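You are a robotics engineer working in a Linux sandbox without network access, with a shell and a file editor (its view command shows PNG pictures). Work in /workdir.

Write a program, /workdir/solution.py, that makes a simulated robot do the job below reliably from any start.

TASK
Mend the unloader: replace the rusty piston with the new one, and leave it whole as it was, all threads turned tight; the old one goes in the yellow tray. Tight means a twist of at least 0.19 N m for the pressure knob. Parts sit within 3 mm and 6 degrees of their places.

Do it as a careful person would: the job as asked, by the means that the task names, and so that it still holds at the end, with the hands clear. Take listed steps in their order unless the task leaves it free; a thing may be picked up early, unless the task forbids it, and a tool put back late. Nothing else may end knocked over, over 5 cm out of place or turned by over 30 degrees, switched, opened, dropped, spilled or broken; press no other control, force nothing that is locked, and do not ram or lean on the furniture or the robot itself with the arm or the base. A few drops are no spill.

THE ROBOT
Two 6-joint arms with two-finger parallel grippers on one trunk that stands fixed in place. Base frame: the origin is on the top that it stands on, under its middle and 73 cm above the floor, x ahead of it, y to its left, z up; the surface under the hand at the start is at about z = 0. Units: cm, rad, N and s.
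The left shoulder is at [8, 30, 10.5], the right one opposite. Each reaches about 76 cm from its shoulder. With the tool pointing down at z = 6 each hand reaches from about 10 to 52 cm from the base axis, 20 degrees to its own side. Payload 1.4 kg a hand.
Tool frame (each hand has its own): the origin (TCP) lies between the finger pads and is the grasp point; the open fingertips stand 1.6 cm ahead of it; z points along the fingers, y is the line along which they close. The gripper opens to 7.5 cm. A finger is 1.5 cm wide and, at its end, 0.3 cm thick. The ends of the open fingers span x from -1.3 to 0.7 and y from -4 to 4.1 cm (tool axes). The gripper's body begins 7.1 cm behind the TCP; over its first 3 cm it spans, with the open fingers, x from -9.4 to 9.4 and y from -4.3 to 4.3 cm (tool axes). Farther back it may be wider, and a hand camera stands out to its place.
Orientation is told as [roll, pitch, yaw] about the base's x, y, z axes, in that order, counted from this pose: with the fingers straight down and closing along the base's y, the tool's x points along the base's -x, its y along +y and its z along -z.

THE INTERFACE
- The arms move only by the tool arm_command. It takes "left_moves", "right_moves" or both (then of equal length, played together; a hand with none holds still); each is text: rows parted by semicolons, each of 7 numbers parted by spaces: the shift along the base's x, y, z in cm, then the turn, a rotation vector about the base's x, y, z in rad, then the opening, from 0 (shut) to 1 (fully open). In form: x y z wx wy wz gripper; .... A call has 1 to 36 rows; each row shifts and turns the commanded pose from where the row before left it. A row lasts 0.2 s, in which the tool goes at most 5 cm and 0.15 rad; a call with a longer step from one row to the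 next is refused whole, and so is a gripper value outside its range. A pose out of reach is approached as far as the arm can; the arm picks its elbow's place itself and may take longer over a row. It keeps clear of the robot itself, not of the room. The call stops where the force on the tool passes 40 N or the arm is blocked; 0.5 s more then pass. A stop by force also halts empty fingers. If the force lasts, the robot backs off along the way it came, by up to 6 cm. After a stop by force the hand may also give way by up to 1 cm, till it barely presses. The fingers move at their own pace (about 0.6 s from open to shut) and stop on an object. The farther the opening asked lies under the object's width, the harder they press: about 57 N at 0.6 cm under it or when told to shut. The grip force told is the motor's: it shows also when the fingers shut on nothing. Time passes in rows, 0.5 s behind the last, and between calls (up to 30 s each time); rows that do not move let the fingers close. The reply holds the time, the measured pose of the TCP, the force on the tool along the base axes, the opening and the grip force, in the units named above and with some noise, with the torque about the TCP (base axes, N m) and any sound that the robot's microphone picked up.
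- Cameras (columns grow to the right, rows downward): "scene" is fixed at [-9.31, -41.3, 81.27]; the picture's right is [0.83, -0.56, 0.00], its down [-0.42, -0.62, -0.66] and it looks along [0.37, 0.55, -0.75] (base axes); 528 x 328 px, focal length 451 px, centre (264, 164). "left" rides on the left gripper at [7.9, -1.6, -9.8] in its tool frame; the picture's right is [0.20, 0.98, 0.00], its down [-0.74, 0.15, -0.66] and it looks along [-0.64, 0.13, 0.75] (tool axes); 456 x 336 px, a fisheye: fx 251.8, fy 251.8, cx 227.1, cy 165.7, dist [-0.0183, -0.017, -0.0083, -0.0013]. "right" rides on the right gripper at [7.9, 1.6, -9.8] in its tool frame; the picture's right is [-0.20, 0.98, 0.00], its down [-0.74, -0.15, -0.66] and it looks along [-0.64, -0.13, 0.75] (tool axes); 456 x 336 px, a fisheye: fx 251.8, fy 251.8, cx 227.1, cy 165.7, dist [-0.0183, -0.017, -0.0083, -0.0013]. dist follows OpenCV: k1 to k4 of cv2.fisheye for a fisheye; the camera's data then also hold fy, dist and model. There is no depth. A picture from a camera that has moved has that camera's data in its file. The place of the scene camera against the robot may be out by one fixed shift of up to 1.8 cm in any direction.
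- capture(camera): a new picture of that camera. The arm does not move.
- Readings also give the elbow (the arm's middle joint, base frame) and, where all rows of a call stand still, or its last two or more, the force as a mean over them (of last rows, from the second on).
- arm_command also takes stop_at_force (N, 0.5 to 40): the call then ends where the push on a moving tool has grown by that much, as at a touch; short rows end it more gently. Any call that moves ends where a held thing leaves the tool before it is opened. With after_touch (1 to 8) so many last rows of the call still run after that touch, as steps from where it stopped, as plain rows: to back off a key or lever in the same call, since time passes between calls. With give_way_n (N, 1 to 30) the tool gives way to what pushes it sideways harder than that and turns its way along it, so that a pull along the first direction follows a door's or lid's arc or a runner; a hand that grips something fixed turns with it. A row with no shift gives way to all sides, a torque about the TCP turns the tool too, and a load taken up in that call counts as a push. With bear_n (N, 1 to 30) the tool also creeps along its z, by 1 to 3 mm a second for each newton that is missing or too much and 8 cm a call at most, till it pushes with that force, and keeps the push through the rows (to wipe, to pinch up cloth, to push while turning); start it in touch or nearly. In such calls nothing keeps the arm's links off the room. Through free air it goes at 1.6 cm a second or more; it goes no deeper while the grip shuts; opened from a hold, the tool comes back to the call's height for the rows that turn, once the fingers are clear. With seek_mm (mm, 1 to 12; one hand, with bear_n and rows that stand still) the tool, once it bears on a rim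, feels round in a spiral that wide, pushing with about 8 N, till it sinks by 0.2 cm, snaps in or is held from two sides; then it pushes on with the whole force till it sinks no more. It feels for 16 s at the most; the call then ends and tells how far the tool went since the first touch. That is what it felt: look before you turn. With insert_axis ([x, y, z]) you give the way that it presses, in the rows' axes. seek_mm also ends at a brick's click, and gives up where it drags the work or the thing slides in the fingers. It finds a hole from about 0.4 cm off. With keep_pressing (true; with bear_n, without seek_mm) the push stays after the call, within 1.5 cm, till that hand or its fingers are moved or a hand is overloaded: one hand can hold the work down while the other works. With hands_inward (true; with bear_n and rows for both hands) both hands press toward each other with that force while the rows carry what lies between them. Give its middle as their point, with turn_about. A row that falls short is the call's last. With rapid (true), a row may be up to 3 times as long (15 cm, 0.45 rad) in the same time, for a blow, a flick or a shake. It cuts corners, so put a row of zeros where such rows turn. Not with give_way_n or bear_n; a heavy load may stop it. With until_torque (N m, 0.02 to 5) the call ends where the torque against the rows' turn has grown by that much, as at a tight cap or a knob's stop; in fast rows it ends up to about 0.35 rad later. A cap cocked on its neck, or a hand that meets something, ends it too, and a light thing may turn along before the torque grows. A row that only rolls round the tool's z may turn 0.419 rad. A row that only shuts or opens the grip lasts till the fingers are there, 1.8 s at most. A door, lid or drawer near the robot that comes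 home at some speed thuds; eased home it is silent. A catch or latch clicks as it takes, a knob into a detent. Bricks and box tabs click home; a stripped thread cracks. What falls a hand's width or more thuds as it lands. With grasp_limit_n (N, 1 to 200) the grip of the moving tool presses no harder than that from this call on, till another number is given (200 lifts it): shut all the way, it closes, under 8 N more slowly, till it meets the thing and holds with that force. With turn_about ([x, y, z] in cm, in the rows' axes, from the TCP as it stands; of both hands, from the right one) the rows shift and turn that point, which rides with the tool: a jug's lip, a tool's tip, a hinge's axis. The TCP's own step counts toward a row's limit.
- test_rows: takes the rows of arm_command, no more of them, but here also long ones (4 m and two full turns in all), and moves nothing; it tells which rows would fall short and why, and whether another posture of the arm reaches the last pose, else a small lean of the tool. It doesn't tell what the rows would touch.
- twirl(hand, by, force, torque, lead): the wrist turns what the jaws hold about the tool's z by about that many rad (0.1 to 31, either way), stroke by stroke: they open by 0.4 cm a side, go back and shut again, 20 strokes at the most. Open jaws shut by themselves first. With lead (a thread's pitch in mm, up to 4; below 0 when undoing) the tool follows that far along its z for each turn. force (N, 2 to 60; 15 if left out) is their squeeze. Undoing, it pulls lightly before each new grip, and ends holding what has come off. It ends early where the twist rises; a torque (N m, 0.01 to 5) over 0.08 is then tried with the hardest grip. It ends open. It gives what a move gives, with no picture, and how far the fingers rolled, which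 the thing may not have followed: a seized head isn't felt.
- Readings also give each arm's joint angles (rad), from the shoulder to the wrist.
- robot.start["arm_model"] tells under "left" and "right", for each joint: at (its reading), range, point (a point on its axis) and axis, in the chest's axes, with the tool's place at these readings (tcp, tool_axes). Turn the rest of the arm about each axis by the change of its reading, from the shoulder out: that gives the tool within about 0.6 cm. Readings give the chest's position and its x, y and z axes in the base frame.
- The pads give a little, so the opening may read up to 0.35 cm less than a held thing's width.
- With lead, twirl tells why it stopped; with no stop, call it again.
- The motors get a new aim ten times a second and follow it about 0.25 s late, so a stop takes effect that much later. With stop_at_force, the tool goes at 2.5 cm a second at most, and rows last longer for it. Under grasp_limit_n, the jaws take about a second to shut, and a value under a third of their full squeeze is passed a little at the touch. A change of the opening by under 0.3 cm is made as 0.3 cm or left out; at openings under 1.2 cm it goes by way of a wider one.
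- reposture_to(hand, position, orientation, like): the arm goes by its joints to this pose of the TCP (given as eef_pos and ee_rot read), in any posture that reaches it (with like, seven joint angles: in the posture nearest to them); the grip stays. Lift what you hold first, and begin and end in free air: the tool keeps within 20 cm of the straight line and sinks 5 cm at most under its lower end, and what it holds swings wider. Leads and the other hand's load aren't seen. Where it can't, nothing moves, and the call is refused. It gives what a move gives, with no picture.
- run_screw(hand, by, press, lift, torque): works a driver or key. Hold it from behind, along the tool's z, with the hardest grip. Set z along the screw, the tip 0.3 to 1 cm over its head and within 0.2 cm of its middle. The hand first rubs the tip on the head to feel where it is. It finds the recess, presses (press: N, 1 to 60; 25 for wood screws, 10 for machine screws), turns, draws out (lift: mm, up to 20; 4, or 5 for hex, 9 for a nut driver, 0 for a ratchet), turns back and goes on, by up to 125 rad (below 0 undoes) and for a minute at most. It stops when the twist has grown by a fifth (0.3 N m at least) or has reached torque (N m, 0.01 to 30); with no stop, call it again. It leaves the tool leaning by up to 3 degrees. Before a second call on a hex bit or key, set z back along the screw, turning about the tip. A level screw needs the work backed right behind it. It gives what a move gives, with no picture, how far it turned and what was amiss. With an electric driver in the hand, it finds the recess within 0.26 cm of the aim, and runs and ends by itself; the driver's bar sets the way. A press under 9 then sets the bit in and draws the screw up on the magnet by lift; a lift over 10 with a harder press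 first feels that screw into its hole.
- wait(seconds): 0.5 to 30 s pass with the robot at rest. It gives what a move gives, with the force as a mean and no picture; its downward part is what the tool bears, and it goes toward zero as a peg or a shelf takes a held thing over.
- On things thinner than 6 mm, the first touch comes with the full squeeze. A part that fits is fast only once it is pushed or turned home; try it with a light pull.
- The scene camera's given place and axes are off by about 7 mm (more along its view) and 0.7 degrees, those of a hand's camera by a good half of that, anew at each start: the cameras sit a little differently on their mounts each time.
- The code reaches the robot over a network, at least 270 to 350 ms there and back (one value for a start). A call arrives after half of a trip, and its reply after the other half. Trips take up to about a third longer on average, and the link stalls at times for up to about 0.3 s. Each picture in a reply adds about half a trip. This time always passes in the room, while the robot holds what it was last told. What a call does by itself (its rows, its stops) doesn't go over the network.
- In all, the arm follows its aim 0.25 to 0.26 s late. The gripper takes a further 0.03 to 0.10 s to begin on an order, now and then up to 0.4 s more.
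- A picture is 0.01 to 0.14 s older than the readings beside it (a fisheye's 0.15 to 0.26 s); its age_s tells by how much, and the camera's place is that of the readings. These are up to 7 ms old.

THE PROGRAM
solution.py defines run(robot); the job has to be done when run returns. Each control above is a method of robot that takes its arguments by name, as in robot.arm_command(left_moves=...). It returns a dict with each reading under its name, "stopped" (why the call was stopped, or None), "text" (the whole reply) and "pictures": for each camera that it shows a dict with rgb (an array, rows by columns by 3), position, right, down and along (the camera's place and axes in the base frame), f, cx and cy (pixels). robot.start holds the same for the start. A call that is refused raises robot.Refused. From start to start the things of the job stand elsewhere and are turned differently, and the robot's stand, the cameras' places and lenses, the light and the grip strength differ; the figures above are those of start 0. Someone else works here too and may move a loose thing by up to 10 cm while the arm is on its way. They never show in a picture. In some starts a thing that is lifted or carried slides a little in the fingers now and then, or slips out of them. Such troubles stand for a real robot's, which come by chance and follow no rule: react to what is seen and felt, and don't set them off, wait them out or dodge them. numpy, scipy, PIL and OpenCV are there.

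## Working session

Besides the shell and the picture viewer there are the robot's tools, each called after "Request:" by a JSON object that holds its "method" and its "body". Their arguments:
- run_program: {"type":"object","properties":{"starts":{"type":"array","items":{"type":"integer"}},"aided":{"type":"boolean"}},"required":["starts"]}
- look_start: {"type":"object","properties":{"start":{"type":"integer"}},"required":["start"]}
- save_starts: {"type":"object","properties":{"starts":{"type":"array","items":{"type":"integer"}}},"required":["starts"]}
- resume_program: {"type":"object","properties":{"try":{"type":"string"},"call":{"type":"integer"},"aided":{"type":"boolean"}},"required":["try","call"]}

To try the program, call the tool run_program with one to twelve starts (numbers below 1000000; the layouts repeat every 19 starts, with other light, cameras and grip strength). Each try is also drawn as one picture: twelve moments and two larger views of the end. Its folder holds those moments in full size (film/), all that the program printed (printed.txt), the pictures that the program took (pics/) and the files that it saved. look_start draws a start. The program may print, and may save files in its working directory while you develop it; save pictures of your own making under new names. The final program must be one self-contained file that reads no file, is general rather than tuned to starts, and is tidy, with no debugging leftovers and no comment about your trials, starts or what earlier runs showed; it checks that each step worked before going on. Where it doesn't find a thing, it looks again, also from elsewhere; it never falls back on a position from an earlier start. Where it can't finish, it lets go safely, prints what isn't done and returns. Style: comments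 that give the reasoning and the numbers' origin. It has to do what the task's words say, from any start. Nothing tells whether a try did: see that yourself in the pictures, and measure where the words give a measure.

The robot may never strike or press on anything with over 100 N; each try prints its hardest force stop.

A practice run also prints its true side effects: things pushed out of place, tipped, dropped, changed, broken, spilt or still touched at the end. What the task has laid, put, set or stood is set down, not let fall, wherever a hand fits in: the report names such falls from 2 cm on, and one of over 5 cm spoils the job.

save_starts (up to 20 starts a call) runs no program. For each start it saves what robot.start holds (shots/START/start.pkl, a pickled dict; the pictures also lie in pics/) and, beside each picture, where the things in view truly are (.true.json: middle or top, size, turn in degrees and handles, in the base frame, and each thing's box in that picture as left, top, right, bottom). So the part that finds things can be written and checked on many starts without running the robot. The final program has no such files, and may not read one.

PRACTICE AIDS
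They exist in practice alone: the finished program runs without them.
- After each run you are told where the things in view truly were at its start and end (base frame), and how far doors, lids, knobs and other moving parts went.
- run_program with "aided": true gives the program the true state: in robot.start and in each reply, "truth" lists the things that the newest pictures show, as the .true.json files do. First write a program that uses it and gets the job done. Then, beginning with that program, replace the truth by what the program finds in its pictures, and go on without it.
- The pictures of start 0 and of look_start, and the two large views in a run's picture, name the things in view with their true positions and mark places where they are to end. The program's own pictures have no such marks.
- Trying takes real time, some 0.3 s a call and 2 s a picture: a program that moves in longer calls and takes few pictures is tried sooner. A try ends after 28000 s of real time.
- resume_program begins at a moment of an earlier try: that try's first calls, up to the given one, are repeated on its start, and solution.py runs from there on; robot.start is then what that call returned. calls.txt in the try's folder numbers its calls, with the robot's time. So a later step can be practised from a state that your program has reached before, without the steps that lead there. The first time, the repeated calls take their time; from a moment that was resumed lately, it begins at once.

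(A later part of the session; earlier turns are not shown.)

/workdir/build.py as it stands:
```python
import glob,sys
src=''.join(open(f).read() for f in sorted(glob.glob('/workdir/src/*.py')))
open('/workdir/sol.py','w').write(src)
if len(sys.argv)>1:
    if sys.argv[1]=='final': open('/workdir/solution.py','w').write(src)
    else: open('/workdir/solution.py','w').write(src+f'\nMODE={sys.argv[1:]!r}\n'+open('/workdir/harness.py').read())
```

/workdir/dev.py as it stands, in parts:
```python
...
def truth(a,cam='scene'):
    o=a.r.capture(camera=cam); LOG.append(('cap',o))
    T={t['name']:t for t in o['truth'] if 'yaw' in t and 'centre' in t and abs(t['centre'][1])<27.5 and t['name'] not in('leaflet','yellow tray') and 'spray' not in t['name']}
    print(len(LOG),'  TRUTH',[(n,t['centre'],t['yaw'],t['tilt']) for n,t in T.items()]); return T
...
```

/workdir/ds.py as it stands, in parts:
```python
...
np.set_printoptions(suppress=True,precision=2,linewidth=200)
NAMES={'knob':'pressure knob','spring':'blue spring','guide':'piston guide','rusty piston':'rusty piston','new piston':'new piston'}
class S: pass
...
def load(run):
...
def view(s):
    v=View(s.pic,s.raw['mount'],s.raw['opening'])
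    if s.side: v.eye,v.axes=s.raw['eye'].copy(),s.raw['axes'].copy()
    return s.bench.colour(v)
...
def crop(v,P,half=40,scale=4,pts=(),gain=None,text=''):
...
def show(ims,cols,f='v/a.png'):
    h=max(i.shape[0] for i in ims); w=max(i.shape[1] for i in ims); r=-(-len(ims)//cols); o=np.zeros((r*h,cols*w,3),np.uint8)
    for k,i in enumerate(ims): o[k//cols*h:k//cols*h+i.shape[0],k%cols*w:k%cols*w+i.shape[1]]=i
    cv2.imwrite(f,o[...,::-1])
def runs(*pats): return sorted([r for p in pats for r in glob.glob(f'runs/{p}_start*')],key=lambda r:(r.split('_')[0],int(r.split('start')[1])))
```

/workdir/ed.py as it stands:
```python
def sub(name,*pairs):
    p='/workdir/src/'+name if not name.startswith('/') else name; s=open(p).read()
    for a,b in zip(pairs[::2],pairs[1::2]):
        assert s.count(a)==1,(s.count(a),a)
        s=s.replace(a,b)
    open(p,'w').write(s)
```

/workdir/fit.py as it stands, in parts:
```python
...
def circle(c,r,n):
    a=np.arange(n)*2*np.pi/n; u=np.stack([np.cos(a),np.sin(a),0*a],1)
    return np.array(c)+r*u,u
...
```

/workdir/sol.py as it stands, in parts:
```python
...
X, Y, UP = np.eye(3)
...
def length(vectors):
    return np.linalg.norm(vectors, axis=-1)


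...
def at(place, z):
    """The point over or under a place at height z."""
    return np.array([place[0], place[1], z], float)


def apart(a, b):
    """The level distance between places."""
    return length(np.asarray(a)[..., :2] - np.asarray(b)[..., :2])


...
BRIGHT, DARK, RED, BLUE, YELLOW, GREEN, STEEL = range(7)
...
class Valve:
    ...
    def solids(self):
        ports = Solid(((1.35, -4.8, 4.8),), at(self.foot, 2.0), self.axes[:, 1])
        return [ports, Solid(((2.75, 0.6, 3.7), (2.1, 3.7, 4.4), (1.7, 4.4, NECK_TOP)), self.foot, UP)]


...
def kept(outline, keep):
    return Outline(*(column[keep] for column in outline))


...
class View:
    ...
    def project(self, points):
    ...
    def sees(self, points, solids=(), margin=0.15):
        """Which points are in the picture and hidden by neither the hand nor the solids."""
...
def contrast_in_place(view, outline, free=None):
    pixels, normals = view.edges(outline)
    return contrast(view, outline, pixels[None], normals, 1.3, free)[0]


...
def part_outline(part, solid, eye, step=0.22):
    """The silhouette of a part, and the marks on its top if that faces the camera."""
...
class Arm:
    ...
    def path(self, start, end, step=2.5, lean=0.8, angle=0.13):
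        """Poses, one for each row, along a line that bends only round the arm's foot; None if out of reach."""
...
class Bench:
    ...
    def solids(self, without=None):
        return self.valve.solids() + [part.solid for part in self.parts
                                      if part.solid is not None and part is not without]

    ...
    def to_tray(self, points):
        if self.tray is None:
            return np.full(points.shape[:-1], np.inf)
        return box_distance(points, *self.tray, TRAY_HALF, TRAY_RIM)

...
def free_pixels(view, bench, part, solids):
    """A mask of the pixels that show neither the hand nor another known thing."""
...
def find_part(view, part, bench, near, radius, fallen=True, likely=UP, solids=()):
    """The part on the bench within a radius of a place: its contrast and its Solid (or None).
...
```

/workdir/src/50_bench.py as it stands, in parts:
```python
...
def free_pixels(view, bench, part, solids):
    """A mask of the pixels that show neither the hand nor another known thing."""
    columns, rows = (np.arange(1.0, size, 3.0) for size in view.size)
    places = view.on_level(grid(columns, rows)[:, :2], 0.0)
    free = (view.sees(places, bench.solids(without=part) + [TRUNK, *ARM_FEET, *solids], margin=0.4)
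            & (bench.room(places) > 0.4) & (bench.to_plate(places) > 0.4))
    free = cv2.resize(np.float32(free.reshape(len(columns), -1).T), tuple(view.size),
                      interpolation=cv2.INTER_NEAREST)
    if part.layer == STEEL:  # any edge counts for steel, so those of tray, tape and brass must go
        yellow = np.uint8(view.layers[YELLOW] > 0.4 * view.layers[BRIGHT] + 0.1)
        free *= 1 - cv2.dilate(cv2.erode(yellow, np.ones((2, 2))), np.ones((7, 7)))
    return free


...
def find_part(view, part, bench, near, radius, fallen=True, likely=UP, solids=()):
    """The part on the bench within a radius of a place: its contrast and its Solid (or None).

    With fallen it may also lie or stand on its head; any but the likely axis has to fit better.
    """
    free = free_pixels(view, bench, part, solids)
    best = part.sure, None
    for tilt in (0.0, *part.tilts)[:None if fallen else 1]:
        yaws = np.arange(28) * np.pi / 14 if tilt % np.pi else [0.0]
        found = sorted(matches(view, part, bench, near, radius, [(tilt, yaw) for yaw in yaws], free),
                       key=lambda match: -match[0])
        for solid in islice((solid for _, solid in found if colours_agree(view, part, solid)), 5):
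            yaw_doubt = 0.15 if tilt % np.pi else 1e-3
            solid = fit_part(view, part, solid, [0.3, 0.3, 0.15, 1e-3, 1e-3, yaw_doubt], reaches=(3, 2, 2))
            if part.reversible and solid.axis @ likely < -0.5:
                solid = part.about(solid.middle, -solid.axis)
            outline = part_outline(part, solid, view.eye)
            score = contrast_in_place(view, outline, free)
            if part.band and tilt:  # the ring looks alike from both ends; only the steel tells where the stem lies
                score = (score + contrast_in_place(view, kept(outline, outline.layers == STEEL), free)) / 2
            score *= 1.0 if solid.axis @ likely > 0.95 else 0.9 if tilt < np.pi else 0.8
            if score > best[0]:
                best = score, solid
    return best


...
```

```bash
cd /workdir; cat src/20_view.py src/30_find.py
```

```text
# ---------------------------------------------------------------------------- pictures

# Points along edges, the direction out of the thing at each, and the layer to look in.
Outline = namedtuple("Outline", "points outward layers")
# The shift and turn that bring an outline onto its edges, the share of its points that
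# found one, and the information matrix of the six numbers.
Fit = namedtuple("Fit", "shift turn share information")


def outline_of(points, outward, layer):
    return Outline(points, np.broadcast_to(outward, points.shape), np.full(len(points), layer))


def joined(outlines):
    return Outline(*map(np.concatenate, zip(*outlines)))


def kept(outline, keep):
    return Outline(*(column[keep] for column in outline))


def picture_axes(picture):
    columns = np.array([picture["right"], picture["down"], picture["along"]]).T
    return Rotation.from_matrix(columns).as_matrix()


class View:
    """A picture and the camera that took it; a hand's camera also knows its mount and grip."""

    def __init__(self, picture, mount=None, opening=None):
        self.rgb = np.asarray(picture["rgb"], np.float32)
        self.size = np.array(self.rgb.shape[1::-1])
        self.focal = np.array([picture["f"], picture.get("fy", picture["f"])])
        self.centre = np.array([picture["cx"], picture["cy"]])
        self.dist = picture["dist"] if picture.get("model") == "fisheye" else None
        self.eye, self.axes = np.array(picture["position"], float), picture_axes(picture)
        self.mount, self.opening = mount, opening
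        self.set_colours(np.median(self.rgb, (0, 1)))

    def set_colours(self, grey):
        """Make the layers, in units of the bench's grey, which takes out light and cast."""
        red, green, blue = np.moveaxis(cv2.GaussianBlur(self.rgb, (0, 0), 0.6) / (grey + 1), -1, 0)
        bright = (red + green + blue) / 3
        faint_green = 5 * cv2.GaussianBlur(green - (red + blue) / 2, (0, 0), 0.8)  # for the O-ring
        self.layers = np.array([bright, -bright, red - (green + blue) / 2, blue - (red + green) / 2,
                                (red + green) / 2 - blue, faint_green, bright], np.float32)

    def _lens(self, angle):
        return 1 + sum(k * angle ** (2 * n + 2) for n, k in enumerate(self.dist))

    def project(self, points):
        local = (points - self.eye) @ self.axes
        if self.dist is None:
            scale = 1 / np.maximum(local[..., 2], 1e-6)
        else:
            radius = length(local[..., :2]) + 1e-12
            angle = np.minimum(np.arctan2(radius, local[..., 2]), 1.3)  # the lens ends sooner
            scale = angle * self._lens(angle) / radius
        return self.centre + self.focal * local[..., :2] * scale[..., None]

    def rays(self, pixels):
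        flat = (pixels - self.centre) / self.focal
        angle = radius = length(flat)[..., None]
        if self.dist is None:
            angle = np.arctan(radius)
        else:
            for _ in range(8):
                angle = radius / self._lens(np.minimum(angle, 1.3))
        return np.concatenate([unit(flat) * np.sin(angle), np.cos(angle)], -1) @ self.axes.T

    def on_level(self, pixels, z):
        """Where the pixels' rays meet the level plane at height z."""
        rays = self.rays(pixels)
        return self.eye + rays * (z - self.eye[2]) / np.minimum(rays[..., 2:], -1e-6)

    def sample(self, layers, pixels):
        """Layer values at an array of pixels with two leading axes."""
        u, v = np.moveaxis(np.clip(pixels, 1, self.size - 2), -1, 0)
        stack = self.layers.reshape(-1, self.size[0])
        return cv2.remap(stack, np.float32(u), np.float32(v + layers * self.size[1]), cv2.INTER_CUBIC)

    def value(self, layer, points):
        """A layer's values where a list of points shows."""
        pixels = self.project(points).reshape(-1, 2)
        padded = np.resize(pixels, (len(pixels) // 1000 + 1, 1000, 2))
        return self.sample(layer, padded).ravel()[:len(pixels)].reshape(points.shape[:-1])

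    def sees(self, points, solids=(), margin=0.15):
        """Which points are in the picture and hidden by neither the hand nor the solids."""
        pixels = self.project(points)
        seen = ((pixels > 3) & (pixels < self.size - 4)).all(-1)
        if self.dist is not None:
            seen &= length(pixels - self.centre) < 0.49 * self.size[0]  # the fisheye's circle
        if self.mount is not None:
            eye, axes = self.mount
            lines = (points[seen] - self.eye) @ self.axes @ axes.T
            # The hand lies between 5 and 15 cm from its camera.
            steps = np.minimum(np.arange(5.0, 15.1, 0.4), length(lines)[:, None] - 2 * margin)
            along = eye + unit(lines)[:, None] * steps[..., None]
            seen[seen] = ~inside_hand(along, self.opening, margin).any(1)
        for solid in solids:
            seen &= ~solid.crosses(self.eye, points, margin)
        return seen

    def edges(self, outline):
        """An outline's pixels and their outward normals in the picture."""
        pixels = self.project(outline.points)
        rays = unit(outline.points - self.eye)
        return pixels, unit(self.project(outline.points + 0.01 * np.cross(
            rays, np.cross(outline.outward, rays))) - pixels)


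def squared_to_sight(points, tangents, outward, eye):
    """The direction out of an edge that is square both to the edge and to the sight line."""
    normals = unit(np.cross(tangents, points - eye))
    return normals * np.where((normals * outward).sum(-1) < 0, -1, 1)[:, None]


def circle_outline(centre, axis, radius, layer, eye, count):
    side = unit(np.cross(axis, centre - eye) + 1e-6 * X)
    spokes = heading((np.arange(count) + 0.5) * 2 * np.pi / count) @ [side, np.cross(axis, side), axis]
    points = centre + radius * spokes
    return outline_of(points, squared_to_sight(points, np.cross(axis, spokes), spokes, eye), layer)


def contrast(view, outline, pixels, normals, gap, free=None):
    """For each row of pixels, how well it parts the inside from the outside, from -1 to 1.

    Each point counts up to a step of 0.2 greys, so that a few strong edges cannot win.
    With a mask, only free pixels count; a row may lose a third of its points unpunished.
    """
    steps = (view.sample(outline.layers, pixels - gap * normals)
             - view.sample(outline.layers, pixels + gap * normals))
    steps = np.clip(np.where(outline.layers == STEEL, abs(steps), steps) / 0.2, -1, 1)
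    if free is None:
        return steps.mean(1)
    counts = cv2.remap(free, np.float32(pixels), None, cv2.INTER_NEAREST)
    return (steps * counts).sum(1) / np.maximum(counts.sum(1), 0.67 * steps.shape[1])


def contrast_in_place(view, outline, free=None):
    pixels, normals = view.edges(outline)
    return contrast(view, outline, pixels[None], normals, 1.3, free)[0]


def strongest_edges(view, layers, pixels, normals, reach):
    """Offset along its normal (pixels) and strength of the best edge near each pixel."""
    offsets = span(reach + 1, 0.5)
    line = pixels[:, None] + offsets[:, None] * normals[:, None]
    aside = normals[:, None, ::-1] * [1, -1]
    profile = np.mean([view.sample(layers[:, None], line + k * aside) for k in (-1, 0, 1)], 0)
    fall = profile[:, :-2] - profile[:, 2:]
    fall = np.where(layers[:, None] == STEEL, abs(fall), fall)
    best = 1 + np.argmax(fall[:, 1:-1] * np.exp(-0.5 * (offsets[2:-2] / reach) ** 2), 1)
    before, peak, after = (fall[np.arange(len(best)), best + k] for k in (-1, 0, 1))
    fraction = 0.5 * (before - after) / np.minimum(before - 2 * peak + after, -1e-9)
    return offsets[best + 1] + 0.5 * np.clip(fraction, -1, 1), peak


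def fit_outline(view, outline, pivot, sigma, axes=np.eye(3), reaches=(5, 3, 2, 2)):
    """Move an outline rigidly onto the picture's edges.

    sigma is the doubt in its shift along and its turn about the given axes through the pivot.
    """
    prior = np.diag(1 / np.square(sigma))
    move, information = np.zeros(6), np.zeros((6, 6))
    if len(outline.points) < 10:
        return Fit(move[:3], np.eye(3), 0.0, information)

    def moved():
        spin = turn(axes @ move[3:])
        points = (outline.points - pivot) @ spin.T + pivot + axes @ move[:3]
        return Outline(points, outline.outward @ spin.T, outline.layers)

    for reach in reaches:
        pixels, normals = view.edges(moved())
        offsets, strength = strongest_edges(view, outline.layers, pixels, normals, reach)
        targets = pixels + offsets[:, None] * normals
        # Grain alone makes falls of about 0.015 greys a pixel; from 0.07 on an edge is sure.
        trust = np.clip((strength - 0.015) / 0.055, 0, 1)
        for _ in range(4):
            points = moved().points
            misses = [((view.project(points + nudge) - targets) * normals).sum(1)
                      for nudge in np.vstack([np.zeros(3), 1e-3 * np.eye(3)])]
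            miss, slopes = misses[0], (np.array(misses[1:]) - misses[0]).T / 1e-3
            jacobian = np.hstack([slopes @ axes, np.cross(points - pivot, slopes) @ axes])
            # Neighbouring points share their errors, so each counts as good to 0.6 pixel only.
            weights = trust / (1 + (4 * miss / reach) ** 2) / 0.6 ** 2
            information = jacobian.T @ (jacobian * weights[:, None])
            move -= np.linalg.solve(information + prior, jacobian.T @ (weights * miss) + prior @ move)
    share = np.mean((abs(miss) < 0.8) & (trust > 0.1))
    return Fit(axes @ move[:3], turn(axes @ move[3:]), share, information)


def shifted_onto_edges(view, outline, shifts, gap):
    """The outline at the best of the given shifts, and that shift."""
    pixels = view.project(outline.points + shifts[:, None])
    shift = shifts[np.argmax(contrast(view, outline, pixels, view.edges(outline)[1], gap))]
    return outline._replace(points=outline.points + shift), shift


def measure_mount(view, nominal):
    """The camera's true place and axes in the tool frame, from its view of the open fingers."""
    view.eye, view.axes = nominal
    share = (np.arange(7) + 0.5)[:, None, None] / 7
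    runs = np.diff(FINGER_OUTLINE, axis=0)
    points = (FINGER_OUTLINE[:-1] + share * runs).reshape(-1, 3) + view.opening / 2 * Y
    fingers = []
    for side in (1, -1):
        corners, tangents = points * [1, side, 1], np.tile(runs, (7, 1)) * [1, side, 1]
        fingers.append(outline_of(corners, side * unit(np.cross(corners - view.eye, tangents)), DARK))
    # The mount is off by about 4 mm and 0.4 degrees, by the robot's data.
    shifts = grid(span(0.96, 0.12), span(0.7, 0.1), span(0.96, 0.12))
    outline, shift = shifted_onto_edges(view, joined(fingers), shifts, 2.5)
    fit = fit_outline(view, outline, view.eye + shift, [0.4] * 3 + [0.005] * 3, reaches=(4, 3, 2, 2))
    if fit.share < 0.6:
        return None
    return view.eye - fit.turn.T @ (shift + fit.shift), fit.turn.T @ view.axes


# ------------------------------------------------------------------------ finding things

DISC_TOP = KNOB_SEAT + DISC_HEIGHT


def plate_outline(valve, eye):
    """The dark foot plate's edge and its four bright washers."""
    outlines = []
    for across, along in ((0, 1), (1, 0)):
        for side in (1, -1):
            outward = side * valve.axes[:, across]
            # The far edge shows by its top, the near one by its bottom.
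            z = PLATE_TOP if (eye - valve.foot) @ outward < PLATE_HALF[across] else 0.0
            points = (at(valve.foot, z) + PLATE_HALF[across] * outward
                      + span(PLATE_HALF[along] - 0.3, 0.36)[:, None] * valve.axes[:, along])
            outlines.append(outline_of(
                points, squared_to_sight(points, valve.axes[:, along], outward, eye), DARK))
    for corner in grid([1, -1], [1, -1], [1]):
        centre = valve.foot + valve.axes @ (corner * WASHER_AT)
        outlines.append(circle_outline(centre, UP, WASHER_RADIUS, BRIGHT, eye, 8))
    return joined(outlines)


def visible(view, outline, solids):
    return kept(outline, view.sees(outline.points, solids))


def is_red(redness, greenness, brightness):
    """The knob's red, as against the orange of the tray's shaded wall."""
    return (redness > 0.55 * brightness + 0.2) & (greenness < -redness)


def red_discs(view):
    """Places of red spots on black that are as large as the disc of a screwed-on knob would be there."""
    red = is_red(*view.layers[[RED, GREEN, BRIGHT]])
    _, _, stats, centres = cv2.connectedComponentsWithStats(red.astype(np.uint8))
    discs, ring = [], heading(np.arange(16) * np.pi / 8)
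    for area, centre in zip(stats[1:, cv2.CC_STAT_AREA], centres[1:]):
        top = view.on_level(centre, DISC_TOP)
        expected = cv2.contourArea(np.float32(view.project(top + DISC_RADIUS * ring))) + 1
        if area > 15 and 0.55 < area / expected < 1.9 and np.median(view.value(BRIGHT, top + 1.7 * ring)) < 0.7:
            discs.append(top)
    return discs


def find_valve(view, knob):
    """The valve with its knob on, anywhere within the arms' reach, or None.

    It is a red disc over brass ports on a dark plate. The leaflet's printed valves are flat,
    so their ports and plates are not where a sight line expects them.
    """
    best, best_score = None, 0.55
    shifts = grid(span(1.6, 0.2), span(1.6, 0.2))  # a camera that is 6 degrees off sees the plate 1 cm off
    for top, yaw in product(red_discs(view), span(np.pi / 2, 0.035)):
        valve, solids = Valve(at(top, 0.0), yaw), [knob.placed(at(top, KNOB_SEAT))]
        outline = visible(view, plate_outline(valve, view.eye), valve.solids() + solids)
        outline = kept(outline, outline.layers == DARK)
        if not (8 < top[0] < 50 and abs(top[1]) < 30) or len(outline.points) < 25:
            continue
        scores = contrast(view, outline, view.project(outline.points + shifts[:, None]), view.edges(outline)[1], 1.5)
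        ports = valve.foot + shifts[np.argmax(scores)] + grid([-0.5, 0.5], span(3.6, 0.6), [2.0]) @ valve.axes.T
        ports = ports[view.sees(ports, solids)]
        brass = view.value(YELLOW, ports) > 0.4 * view.value(BRIGHT, ports)
        if scores.max() > best_score and brass.sum() > 0.5 * len(brass):
            best, best_score = valve, scores.max()
    return best


def move_camera(view, pivot, shift, spin):
    """Move the camera so that a thing that seemed shifted and turned about a pivot no longer does."""
    view.eye = pivot + spin.T @ (view.eye - pivot - shift)
    view.axes = spin.T @ view.axes


def anchor_on_knob(view, valve):
    """Shift a camera that is some cm off till the knob's disc is in its place. True if that was seen."""
    top = at(valve.foot, DISC_TOP)
    discs = [disc for disc in red_discs(view) if apart(disc, top) < 6]
    if discs:
        move_camera(view, top, min(discs, key=lambda disc: apart(disc, top)) - top, np.eye(3))
    return bool(discs)


def swing_onto_plate(view, valve, solids):
    """Turn an anchored camera about the disc till the plate is about in its place. True if that shows."""
    top, outline = at(valve.foot, DISC_TOP), visible(view, plate_outline(valve, view.eye), solids)
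    if len(outline.points) < 30:
        return False
    # The robot's data allow 6 degrees (0.1 rad); the valve's yaw is only rough so far.
    spins = np.array([turn(vector) for vector in grid(span(0.12, 0.015), span(0.12, 0.015), span(0.16, 0.02))])
    rows = view.project((outline.points - top) @ spins.transpose(0, 2, 1) + top)
    scores = contrast(view, outline, rows, view.edges(outline)[1], 2.0)
    move_camera(view, top, np.zeros(3), spins[np.argmax(scores)])
    return True


def sight_valve(view, valve, solids, sigma, with_disc=False):
    """Correct the view's camera on the valve. Gives the last fit's information, or None."""
    pivot = at(valve.foot, NECK_TOP)
    outline = visible(view, plate_outline(valve, view.eye), solids)
    if len(outline.points) < 30:
        return None
    if with_disc:
        disc = circle_outline(at(valve.foot, DISC_TOP), UP, DISC_RADIUS, RED, view.eye, 36)
        outline = joined([outline, visible(view, disc, ())])
    fit = fit_outline(view, outline, pivot, np.repeat(sigma, 3), reaches=(5, 4, 3, 2, 2))
    if fit.share < 0.65:
        return None
    move_camera(view, pivot, fit.shift, fit.turn)
    return fit.information


def part_outline(part, solid, eye, step=0.22):
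    """The silhouette of a part, and the marks on its top if that faces the camera."""
    across = np.cross(solid.axis, np.cross(eye - solid.foot, solid.axis))
    facing = unit(across)
    outlines = []
    for radius, low, high in solid.sections:
        for end in (low, high):
            rim = circle_outline(solid.foot + end * solid.axis, solid.axis, radius, part.layer,
                                 eye, 2 * round(np.pi * radius / step))
            # Out of the cylinder is away from its middle, also where a rim is seen edge-on.
            away = rim.points - solid.foot - (low + high) / 2 * solid.axis
            outlines.append(rim._replace(outward=rim.outward * np.sign((rim.outward * away).sum(1))[:, None]))
        cosine = radius / max(length(across), radius)
        for side in (1, -1):
            spoke = cosine * facing + side * np.sqrt(1 - cosine ** 2) * np.cross(solid.axis, facing)
            heights = np.arange(low + step / 2, high, step)[:, None]
            outlines.append(outline_of(solid.foot + heights * solid.axis + radius * spoke, spoke, part.layer))
    outline = joined(outlines)
    outlines = [kept(outline, ~solid.crosses(eye, outline.points + 0.04 * outline.outward, beyond=True))]
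    if part.band and solid.tilt > 0.5:  # the light falls on it otherwise, but its ring shows well
        radius, low, high = part.band
        spokes = heading(span(1.3, step / 3)) @ [facing, np.cross(solid.axis, facing), solid.axis]
        for end, outward in ((low, -solid.axis), (high, solid.axis)):
            points = solid.foot + end * solid.axis + radius * spokes
            normals = squared_to_sight(points, np.cross(solid.axis, spokes), outward, eye)
            outlines.append(outline_of(points, normals, GREEN))
        return joined(outlines)
    for radius, height, layer in part.marks:
        centre = solid.foot + height * solid.axis
        mark = circle_outline(centre, solid.axis, radius, layer, eye, 2 * round(np.pi * radius / step))
        proud = mark.points + 0.02 * (unit(mark.points - centre) + (1 if height else -1) * solid.axis)
        outlines.append(kept(mark, ~solid.crosses(eye, proud)))
    return joined(outlines)


def fit_part(view, part, solid, sigma, axes=np.eye(3), solids=(), reaches=(4, 3, 2, 2)):
    """The part moved onto its edges in the picture."""
    fit = fit_outline(view, visible(view, part_outline(part, solid, view.eye), solids),
                      solid.middle, sigma, axes, reaches)
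    return part.about(solid.middle + fit.shift, fit.turn @ solid.axis)
```

```bash
cd /workdir; cat > t50.py <<'E'
from ds import *
S_=load('runs/035_start25'); ims=[]
for s in S_:
    if s.n in (187,190,193,196,199,202,206):
        v=view(s); t=s.truth.get('new piston'); print(s.n, t and (t[0],t[1], v.sees(t[0][None],s.bench.solids()), length(t[0]-v.eye)))
        im=np.clip(v.rgb,0,255).astype(np.uint8).copy()
        if t: cv2.circle(im,tuple(v.project(t[0]).astype(int)),25,(255,0,255),1)
        cv2.circle(im,tuple(v.project(np.array([7.7,14.9,.8])).astype(int)),25,(0,255,0),1)
        cv2.putText(im,str(s.n),(5,15),0,.5,(255,255,0)); ims.append(im)
show(ims,3)
E
python t50.py
```

```text
187 (array([18.6 , -5.57,  1.2 ]), 96, array([ True]), np.float64(22.064813929055706))
190 (array([18.6 , -5.57,  1.2 ]), 96, array([False]), np.float64(22.337240563946306))
193 (array([18.6 , -5.57,  1.2 ]), 96, array([ True]), np.float64(26.118114864851353))
196 (array([18.6 , -5.57,  1.2 ]), 96, array([False]), np.float64(21.334040618126558))
199 (array([18.6 , -5.57,  1.2 ]), 96, array([False]), np.float64(34.25101328104281))
202 (array([18.6 , -5.57,  1.2 ]), 96, array([False]), np.float64(23.50560825062074))
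206 (array([18.6 , -5.57,  1.2 ]), 96, array([ True]), np.float64(31.392670411859058))
```

View /workdir/v/a.png

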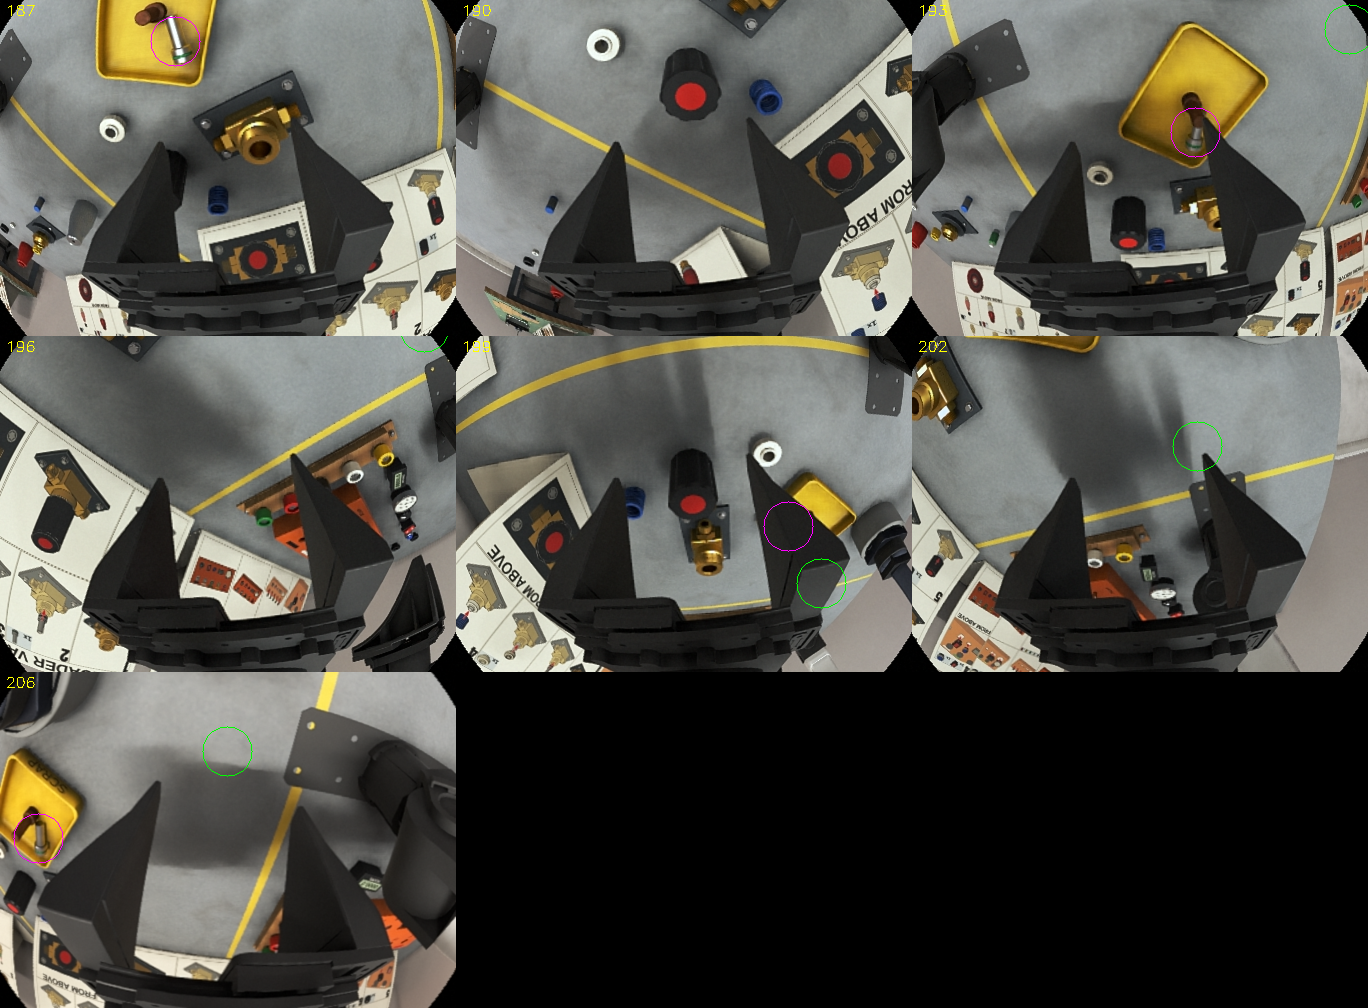

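```bash
cd /workdir; cat t45.py; cat t49.py; cat > t51.py <<'E'
from ds import *
import sys,glob
# lying new piston: true views
rs=[r for r in runs('02[2-9]','03*') if __import__('os').path.exists(r+'/log.pkl')]
rows=[]
for r in rs:
    try: S_=load(r)
    except Exception as e: continue
    for s in S_:
        t=s.truth.get('new piston')
        if not s.side or not t or t[1]<60 or t[0][2]>1.6 or s.load is not None and s.parts['new piston'].place=='hand': continue
        v=view(s); p=s.parts['new piston']
        if not v.sees(t[0][None],s.bench.solids(p))[0] or length(t[0]-v.eye)>28: continue
        sc,so=find_part(v,p,s.bench,at(t[0],0),3.5)
        if so is None: print(r[5:],s.n,'none',round(length(t[0]-v.eye)),s.bench.to_tray(t[0]-20*UP)<0); continue
        o=part_outline(p,so,v.eye); free=free_pixels(v,s.bench,p,())
        g=contrast_in_place(v,kept(o,o.layers==GREEN),free) if (o.layers==GREEN).any() else -9; st=contrast_in_place(v,kept(o,o.layers==STEEL),free)
        print(r[5:],s.n,f'{sc:.2f} green {g:.2f} steel {st:.2f} d {length(t[0]-v.eye):.0f} err {apart(so.middle,t[0]):.1f}',round(np.degrees(so.tilt)),flush=True)
E
timeout 550 python t51.py
```

```text
# false positives for a fallen part where it is not
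from ds import *
import sys
rng=np.random.default_rng(1)
name=sys.argv[1]; S_=[]
for r in runs('021','029','030'):
    D=[s for s in load(r) if s.side and s.load is None and s.parts[name].place=='valve' and s.step.startswith('take_from_bench')]
    S_+= [D[i] for i in rng.permutation(len(D))[:2]]
ims=[];sc=[]
for s in S_:
    v=view(s); p={q.name:q for q in make_parts()}[name]
    a=find_part(v,p,s.bench,at(v.eye,0),24.); sc.append(a[0])
    if a[1]: ims.append(crop(v,a[1].middle,36,3,[part_outline(p,a[1],v.eye).points],gain=130/np.median(v.rgb),text=f'{s.run[-2:]} #{s.n} {a[0]:.2f} {np.degrees(a[1].tilt):.0f}'))
print(np.sort(sc)); show(ims[:18],6)
from ds import *
import sol
R=[]
for r in runs('028','029','030','031','032'):
    try: D=load(r)
    except: continue
    for s in D:
        t=s.truth.get('new piston'); p=s.parts['new piston']
        if not s.side or t is None or p.place!='bench' or abs(t[1]-96)>3 or length(t[0]-s.raw['eye'])>30: continue
        v=view(s)
        if not v.sees(t[0][None],s.bench.solids(without=p))[0]: continue
        free=free_pixels(v,s.bench,p,[held(s)] if s.load else [])
        sc,so=find_part(v,p,s.bench,at(t[0],0),2.0)
        if so is None or so.tilt<1 or apart(so.middle,t[0])>.7: R.append((r[5:],s.n,sc,None)); continue
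        c=so.foot+.54*so.axis; f=p.placed(c+(so.foot-c)*[-1,-1,1],so.axis*[-1,-1,1])
        sc2,f=find_part(v,p,s.bench,at(f.middle,0),2.0,likely=UP)
        def st(so):
            o=part_outline(p,so,v.eye); o=kept(o,o.layers==STEEL); px,nm=v.edges(o); return contrast(v,o,px[None],nm,1.3,free)[0]
        R.append((r[5:],s.n,sc,st(so),sc2,st(f) if f and f.tilt>1 and apart(f.middle,so.middle)>2 else 0))
ok=np.array([x[2:] for x in R if x[3] is not None],float); print(len(R),len(ok))
print('true all/steel, flipped all/steel percentiles\n',np.percentile(ok,[0,10,50,90,100],axis=0))
print('ratio all',np.sort(ok[:,2]/ok[:,0])[-12:],'steel',np.sort(ok[:,3]/ok[:,1])[-12:])
print([(x[0],x[1],round(float(x[2]),2)) for x in R if x[3] is None])
029_start21 182 0.60 green 0.96 steel 0.57 d 22 err 1.4 95
030_start21 183 0.56 green 0.72 steel 0.58 d 22 err 0.7 95
030_start21 186 0.61 green 0.91 steel 0.57 d 20 err 0.2 95
030_start21 188 0.53 green 0.90 steel 0.44 d 16 err 0.1 95
030_start21 191 0.45 green 0.93 steel 0.34 d 14 err 0.2 95
030_start21 207 0.52 green 0.95 steel 0.45 d 20 err 0.2 95
030_start21 210 0.54 green 0.80 steel 0.52 d 18 err 0.1 95
030_start21 212 0.55 green 0.43 steel 0.68 d 15 err 0.1 95
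030_start21 215 0.55 green 0.20 steel 0.73 d 14 err 2.9 95
030_start21 218 0.56 green 0.68 steel 0.61 d 20 err 0.5 95
030_start21 221 0.58 green 0.95 steel 0.54 d 19 err 0.4 95
030_start21 227 0.69 green 0.91 steel 0.71 d 25 err 0.1 95
030_start23 181 0.77 green 0.95 steel 0.83 d 25 err 0.1 95
030_start23 185 0.64 green 0.80 steel 0.68 d 18 err 1.3 95
030_start23 187 0.54 green 0.12 steel 0.72 d 15 err 1.5 95
030_start23 192 0.64 green 0.96 steel 0.62 d 22 err 0.0 95
030_start23 196 0.67 green 0.63 steel 0.79 d 18 err 4.1 95
030_start23 200 0.66 green 0.97 steel 0.65 d 22 err 0.0 95
030_start23 204 0.68 green 0.68 steel 0.79 d 18 err 4.3 95
030_start23 207 0.63 green 0.85 steel 0.65 d 17 err 1.1 95
030_start23 209 0.60 green 0.50 steel 0.68 d 15 err 0.9 95
030_start23 213 0.68 green 0.96 steel 0.69 d 22 err 0.0 95
030_start23 217 0.71 green 0.77 steel 0.79 d 18 err 4.0 95
030_start23 220 0.71 green 0.84 steel 0.77 d 17 err 3.9 95
030_start23 222 0.50 green 0.13 steel 0.67 d 15 err 1.3 95
030_start23 227 0.64 green 0.97 steel 0.63 d 22 err 0.0 95
030_start23 231 0.67 green 0.60 steel 0.80 d 18 err 4.0 95
030_start27 208 0.63 green 0.77 steel 0.67 d 20 err 0.3 95
030_start29 184 0.68 green 0.93 steel 0.69 d 23 err 0.2 95
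030_start29 187 0.66 green 0.82 steel 0.71 d 18 err 0.6 95
030_start29 189 0.62 green 0.63 steel 0.70 d 15 err 1.0 95
030_start29 192 0.55 green -0.00 steel 0.81 d 13 err 2.5 95
030_start29 196 0.55 green 0.91 steel 0.50 d 21 err 0.4 95
030_start29 199 0.48 green 0.93 steel 0.40 d 19 err 0.4 95
031_start21 188 0.69 green 0.77 steel 0.76 d 21 err 0.1 95
031_start21 191 0.60 green 0.93 steel 0.57 d 20 err 0.2 95
031_start21 193 0.64 green 0.92 steel 0.63 d 16 err 0.2 95
031_start21 195 0.45 green 0.68 steel 0.44 d 14 err 0.3 95
031_start21 214 0.55 green 0.92 steel 0.51 d 20 err 0.2 95
031_start21 217 0.61 green 0.94 steel 0.59 d 20 err 0.2 95
031_start21 219 0.56 green 0.92 steel 0.51 d 16 err 0.3 95
031_start21 223 0.54 green 0.82 steel 0.52 d 14 err 0.3 95
031_start21 241 0.58 green 0.94 steel 0.54 d 20 err 0.3 95
031_start21 244 0.58 green 0.93 steel 0.54 d 20 err 0.3 95
031_start21 246 0.56 green 0.92 steel 0.51 d 16 err 0.3 95
031_start21 248 0.56 green 0.79 steel 0.56 d 14 err 0.4 95
031_start21 263 0.59 green 0.94 steel 0.56 d 20 err 0.2 95
031_start21 266 0.60 green 0.94 steel 0.57 d 20 err 0.2 95
031_start21 268 0.61 green 0.89 steel 0.60 d 16 err 0.2 95
031_start21 272 0.52 green 0.77 steel 0.52 d 14 err 0.2 95
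031_start21 289 0.61 green 0.94 steel 0.59 d 20 err 0.2 95
031_start21 292 0.60 green 0.94 steel 0.57 d 20 err 0.2 95
031_start21 294 0.58 green 0.92 steel 0.54 d 16 err 0.2 95
031_start21 297 0.54 green 0.82 steel 0.52 d 14 err 0.3 95
031_start21 312 0.55 green 0.96 steel 0.48 d 20 err 0.2 95
031_start21 315 0.59 green 0.94 steel 0.57 d 20 err 0.2 95
031_start21 344 0.46 green 0.85 steel 0.39 d 22 err 0.5 95
031_start21 347 0.53 green 0.94 steel 0.44 d 20 err 0.2 95
031_start21 349 0.53 green 0.85 steel 0.45 d 16 err 0.3 95
031_start21 352 0.45 green 0.75 steel 0.34 d 14 err 0.5 95
031_start21 369 0.61 green 0.93 steel 0.59 d 20 err 0.1 95
031_start21 372 0.58 green 0.93 steel 0.54 d 20 err 0.2 95
031_start21 413 0.67 green 0.91 steel 0.68 d 23 err 0.4 95
031_start23 192 0.66 green 0.95 steel 0.66 d 23 err 0.2 95
031_start23 195 0.78 green 1.00 steel 0.82 d 21 err 0.3 95
031_start23 197 0.76 green 1.00 steel 0.79 d 17 err 0.4 95
031_start23 204 0.76 green 1.00 steel 0.79 d 14 err 0.5 95
031_start25 196 0.31 green -0.02 steel 0.46 d 28 err 1.3 95
031_start25 199 0.64 green 0.98 steel 0.60 d 22 err 3.3 95
031_start25 202 0.49 green 0.92 steel 0.36 d 23 err 0.7 95
031_start25 204 0.41 green 0.89 steel 0.29 d 20 err 0.7 95
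031_start25 207 0.33 green 0.65 steel 0.27 d 18 err 1.0 95
031_start25 222 0.59 green 0.90 steel 0.57 d 28 err 0.6 95
031_start25 225 0.58 green 0.90 steel 0.54 d 22 err 0.6 95
031_start25 240 0.62 green 0.90 steel 0.60 d 25 err 0.6 95
031_start25 256 none 19 False
031_start25 260 0.77 green 0.98 steel 0.81 d 23 err 0.4 95
031_start25 272 0.80 green 0.96 steel 0.87 d 20 err 0.5 95
031_start25 274 0.71 green 0.95 steel 0.74 d 16 err 0.5 95
031_start25 278 0.63 green 0.94 steel 0.62 d 13 err 0.5 95
031_start25 722 0.72 green 0.96 steel 0.75 d 19 err 0.4 95
031_start25 726 0.71 green 1.00 steel 0.71 d 20 err 0.1 95
031_start25 728 0.69 green 0.97 steel 0.69 d 15 err 0.1 95
031_start25 735 0.67 green 0.99 steel 0.67 d 12 err 0.1 95
031_start26 178 0.64 green 0.98 steel 0.61 d 21 err 0.1 95
031_start26 182 0.58 green 0.94 steel 0.54 d 20 err 0.2 95
032_start21 191 0.50 green 0.86 steel 0.45 d 24 err 0.0 95
032_start21 194 0.63 green 0.90 steel 0.64 d 21 err 0.3 95
032_start21 196 0.64 green 0.81 steel 0.68 d 19 err 0.3 95
032_start21 202 none 18 False
032_start21 215 0.61 green 0.88 steel 0.60 d 24 err 0.1 95
032_start21 218 0.55 green 0.80 steel 0.56 d 18 err 0.2 95
032_start21 220 0.55 green 1.00 steel 0.49 d 18 err 0.3 95
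032_start21 224 0.49 green 0.82 steel 0.45 d 12 err 0.0 95
032_start21 228 0.54 green 0.74 steel 0.55 d 14 err 0.2 95
032_start21 233 0.69 green 0.92 steel 0.68 d 18 err 0.4 95
032_start21 241 0.69 green 0.88 steel 0.69 d 18 err 0.4 95
032_start21 244 0.65 green 1.00 steel 0.62 d 21 err 0.2 95
032_start21 246 0.67 green 1.00 steel 0.66 d 16 err 0.3 95
032_start21 248 0.71 green 1.00 steel 0.71 d 14 err 0.3 95
032_start25 201 0.55 green 0.83 steel 0.54 d 22 err 0.9 95
032_start25 204 0.52 green 0.88 steel 0.47 d 22 err 0.2 95
032_start25 207 0.48 green 0.96 steel 0.39 d 22 err 0.1 95
032_start25 209 0.36 green 0.52 steel 0.36 d 18 err 0.2 95
032_start25 212 0.56 green 0.98 steel 0.49 d 22 err 0.1 95
032_start25 215 0.54 green 0.97 steel 0.46 d 22 err 0.1 95
032_start25 218 0.36 green 0.19 steel 0.47 d 23 err 0.1 95
032_start25 220 0.38 green 0.22 steel 0.49 d 23 err 0.4 95
032_start25 227 none 20 False
032_start25 232 0.81 green 0.95 steel 0.88 d 26 err 0.1 95
032_start25 241 0.67 green 0.95 steel 0.57 d 26 err 0.2 95
032_start25 244 0.55 green 0.93 steel 0.50 d 22 err 0.2 95
032_start25 246 0.60 green 0.90 steel 0.58 d 18 err 0.2 95
032_start25 248 0.58 green 0.83 steel 0.58 d 17 err 0.1 95
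032_start25 259 0.69 green 0.94 steel 0.70 d 24 err 0.3 95
032_start25 263 0.62 green 0.96 steel 0.59 d 18 err 0.2 95
032_start25 268 0.60 green 0.98 steel 0.55 d 21 err 0.4 95
032_start25 270 0.49 green 0.91 steel 0.41 d 17 err 0.4 95
032_start25 273 0.65 green 0.96 steel 0.63 d 21 err 0.4 95
032_start25 275 0.53 green 0.94 steel 0.45 d 17 err 0.3 95
032_start25 278 0.48 green 0.88 steel 0.39 d 15 err 0.6 95
032_start25 307 0.59 green 0.94 steel 0.55 d 21 err 0.5 95
032_start25 311 0.62 green 0.92 steel 0.61 d 19 err 0.2 95
032_start29 190 0.67 green 0.99 steel 0.66 d 22 err 0.3 95
032_start29 193 0.50 green 0.94 steel 0.42 d 20 err 0.2 95
035_start21 196 0.58 green 0.94 steel 0.55 d 25 err 0.2 95
035_start21 199 0.56 green 0.95 steel 0.51 d 20 err 0.2 95
035_start21 201 0.56 green 0.94 steel 0.51 d 16 err 0.2 95
035_start21 204 0.54 green 0.86 steel 0.51 d 14 err 0.2 95
035_start21 233 0.53 green 0.92 steel 0.47 d 20 err 0.2 95
035_start21 236 0.56 green 0.92 steel 0.52 d 20 err 0.2 95
035_start21 249 0.57 green 0.87 steel 0.55 d 23 err 0.1 95
035_start21 252 0.55 green 0.90 steel 0.51 d 20 err 0.1 95
035_start25 187 none 22 True
035_start25 193 none 26 True
035_start29 191 0.56 green 0.93 steel 0.51 d 25 err 0.1 95
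035_start29 194 0.58 green 0.95 steel 0.53 d 20 err 0.4 95
```

```bash
cd /workdir; cat > e1.py <<'E'
from ed import sub
sub('50_bench.py','''            if part.band and tilt:  # the ring looks alike from both ends; only the steel tells where the stem lies
                score = (score + contrast_in_place(view, kept(outline, outline.layers == STEEL), free)) / 2
''','''            if part.band and tilt:
                # Shadows have edges too, but no green ring. The ring looks alike from both ends,
                # so the steel has to tell where the stem lies.
                ring, steel = (contrast_in_place(view, kept(outline, outline.layers == layer), free)
                               for layer in (GREEN, STEEL))
                score = (score + steel) / 2 * min(2 * ring, 1.0)
''','''    free = cv2.resize(np.float32(free.reshape(len(columns), -1).T), tuple(view.size),
                      interpolation=cv2.INTER_NEAREST)
    if part.layer == STEEL:  # any edge counts for steel, so those of tray, tape and brass must go
        yellow = np.uint8(view.layers[YELLOW] > 0.4 * view.layers[BRIGHT] + 0.1)
        free *= 1 - cv2.dilate(cv2.erode(yellow, np.ones((2, 2))), np.ones((7, 7)))
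''','''    free, tray_floor = (cv2.resize(np.float32(mask.reshape(len(columns), -1).T), tuple(view.size),
                                   interpolation=cv2.INTER_NEAREST) for mask in (free, bench.to_tray(places - 20 * UP) < -1))
    if part.layer == STEEL:  # any edge counts for steel, so those of the tray's rim, tape and brass must go
        yellow = np.uint8(view.layers[YELLOW] > 0.4 * view.layers[BRIGHT] + 0.1)
        free *= 1 - cv2.dilate(cv2.erode(yellow, np.ones((2, 2))), np.ones((7, 7))) * (1 - tray_floor)
''')
E
python e1.py; python build.py; cat > t52.py <<'E'
from ds import *
S_=load('runs/035_start25'); ims=[]
for s in S_:
    if s.n in (187,190,193,196,199,202,206):
        v=view(s); t=s.truth.get('new piston'); p=s.parts['new piston']; p.solid=None
        sc,so=find_part(v,p,s.bench,at(v.eye,0),28.)
        print(s.n,round(sc,2),so and (so.middle,so.tilt),t[0])
        ims.append(crop(v,t[0],40,4,[part_outline(p,so,v.eye).points] if so else []))
show(ims,4)
E
python t52.py
```

```text
187 0.74 (array([18.35, -5.36,  0.79]), np.float64(1.6599795659798056)) [18.6  -5.57  1.2 ]
190 0.25 None [18.6  -5.57  1.2 ]
193 0.4 (array([18.14, -5.45,  1.17]), np.float64(1.6600366685958439)) [18.6  -5.57  1.2 ]
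196 0.25 None [18.6  -5.57  1.2 ]
199 0.25 None [18.6  -5.57  1.2 ]
202 0.25 None [18.6  -5.57  1.2 ]
206 0.36 (array([11.69,  1.3 ,  0.79]), np.float64(1.6600011302830697)) [18.6  -5.57  1.2 ]
```

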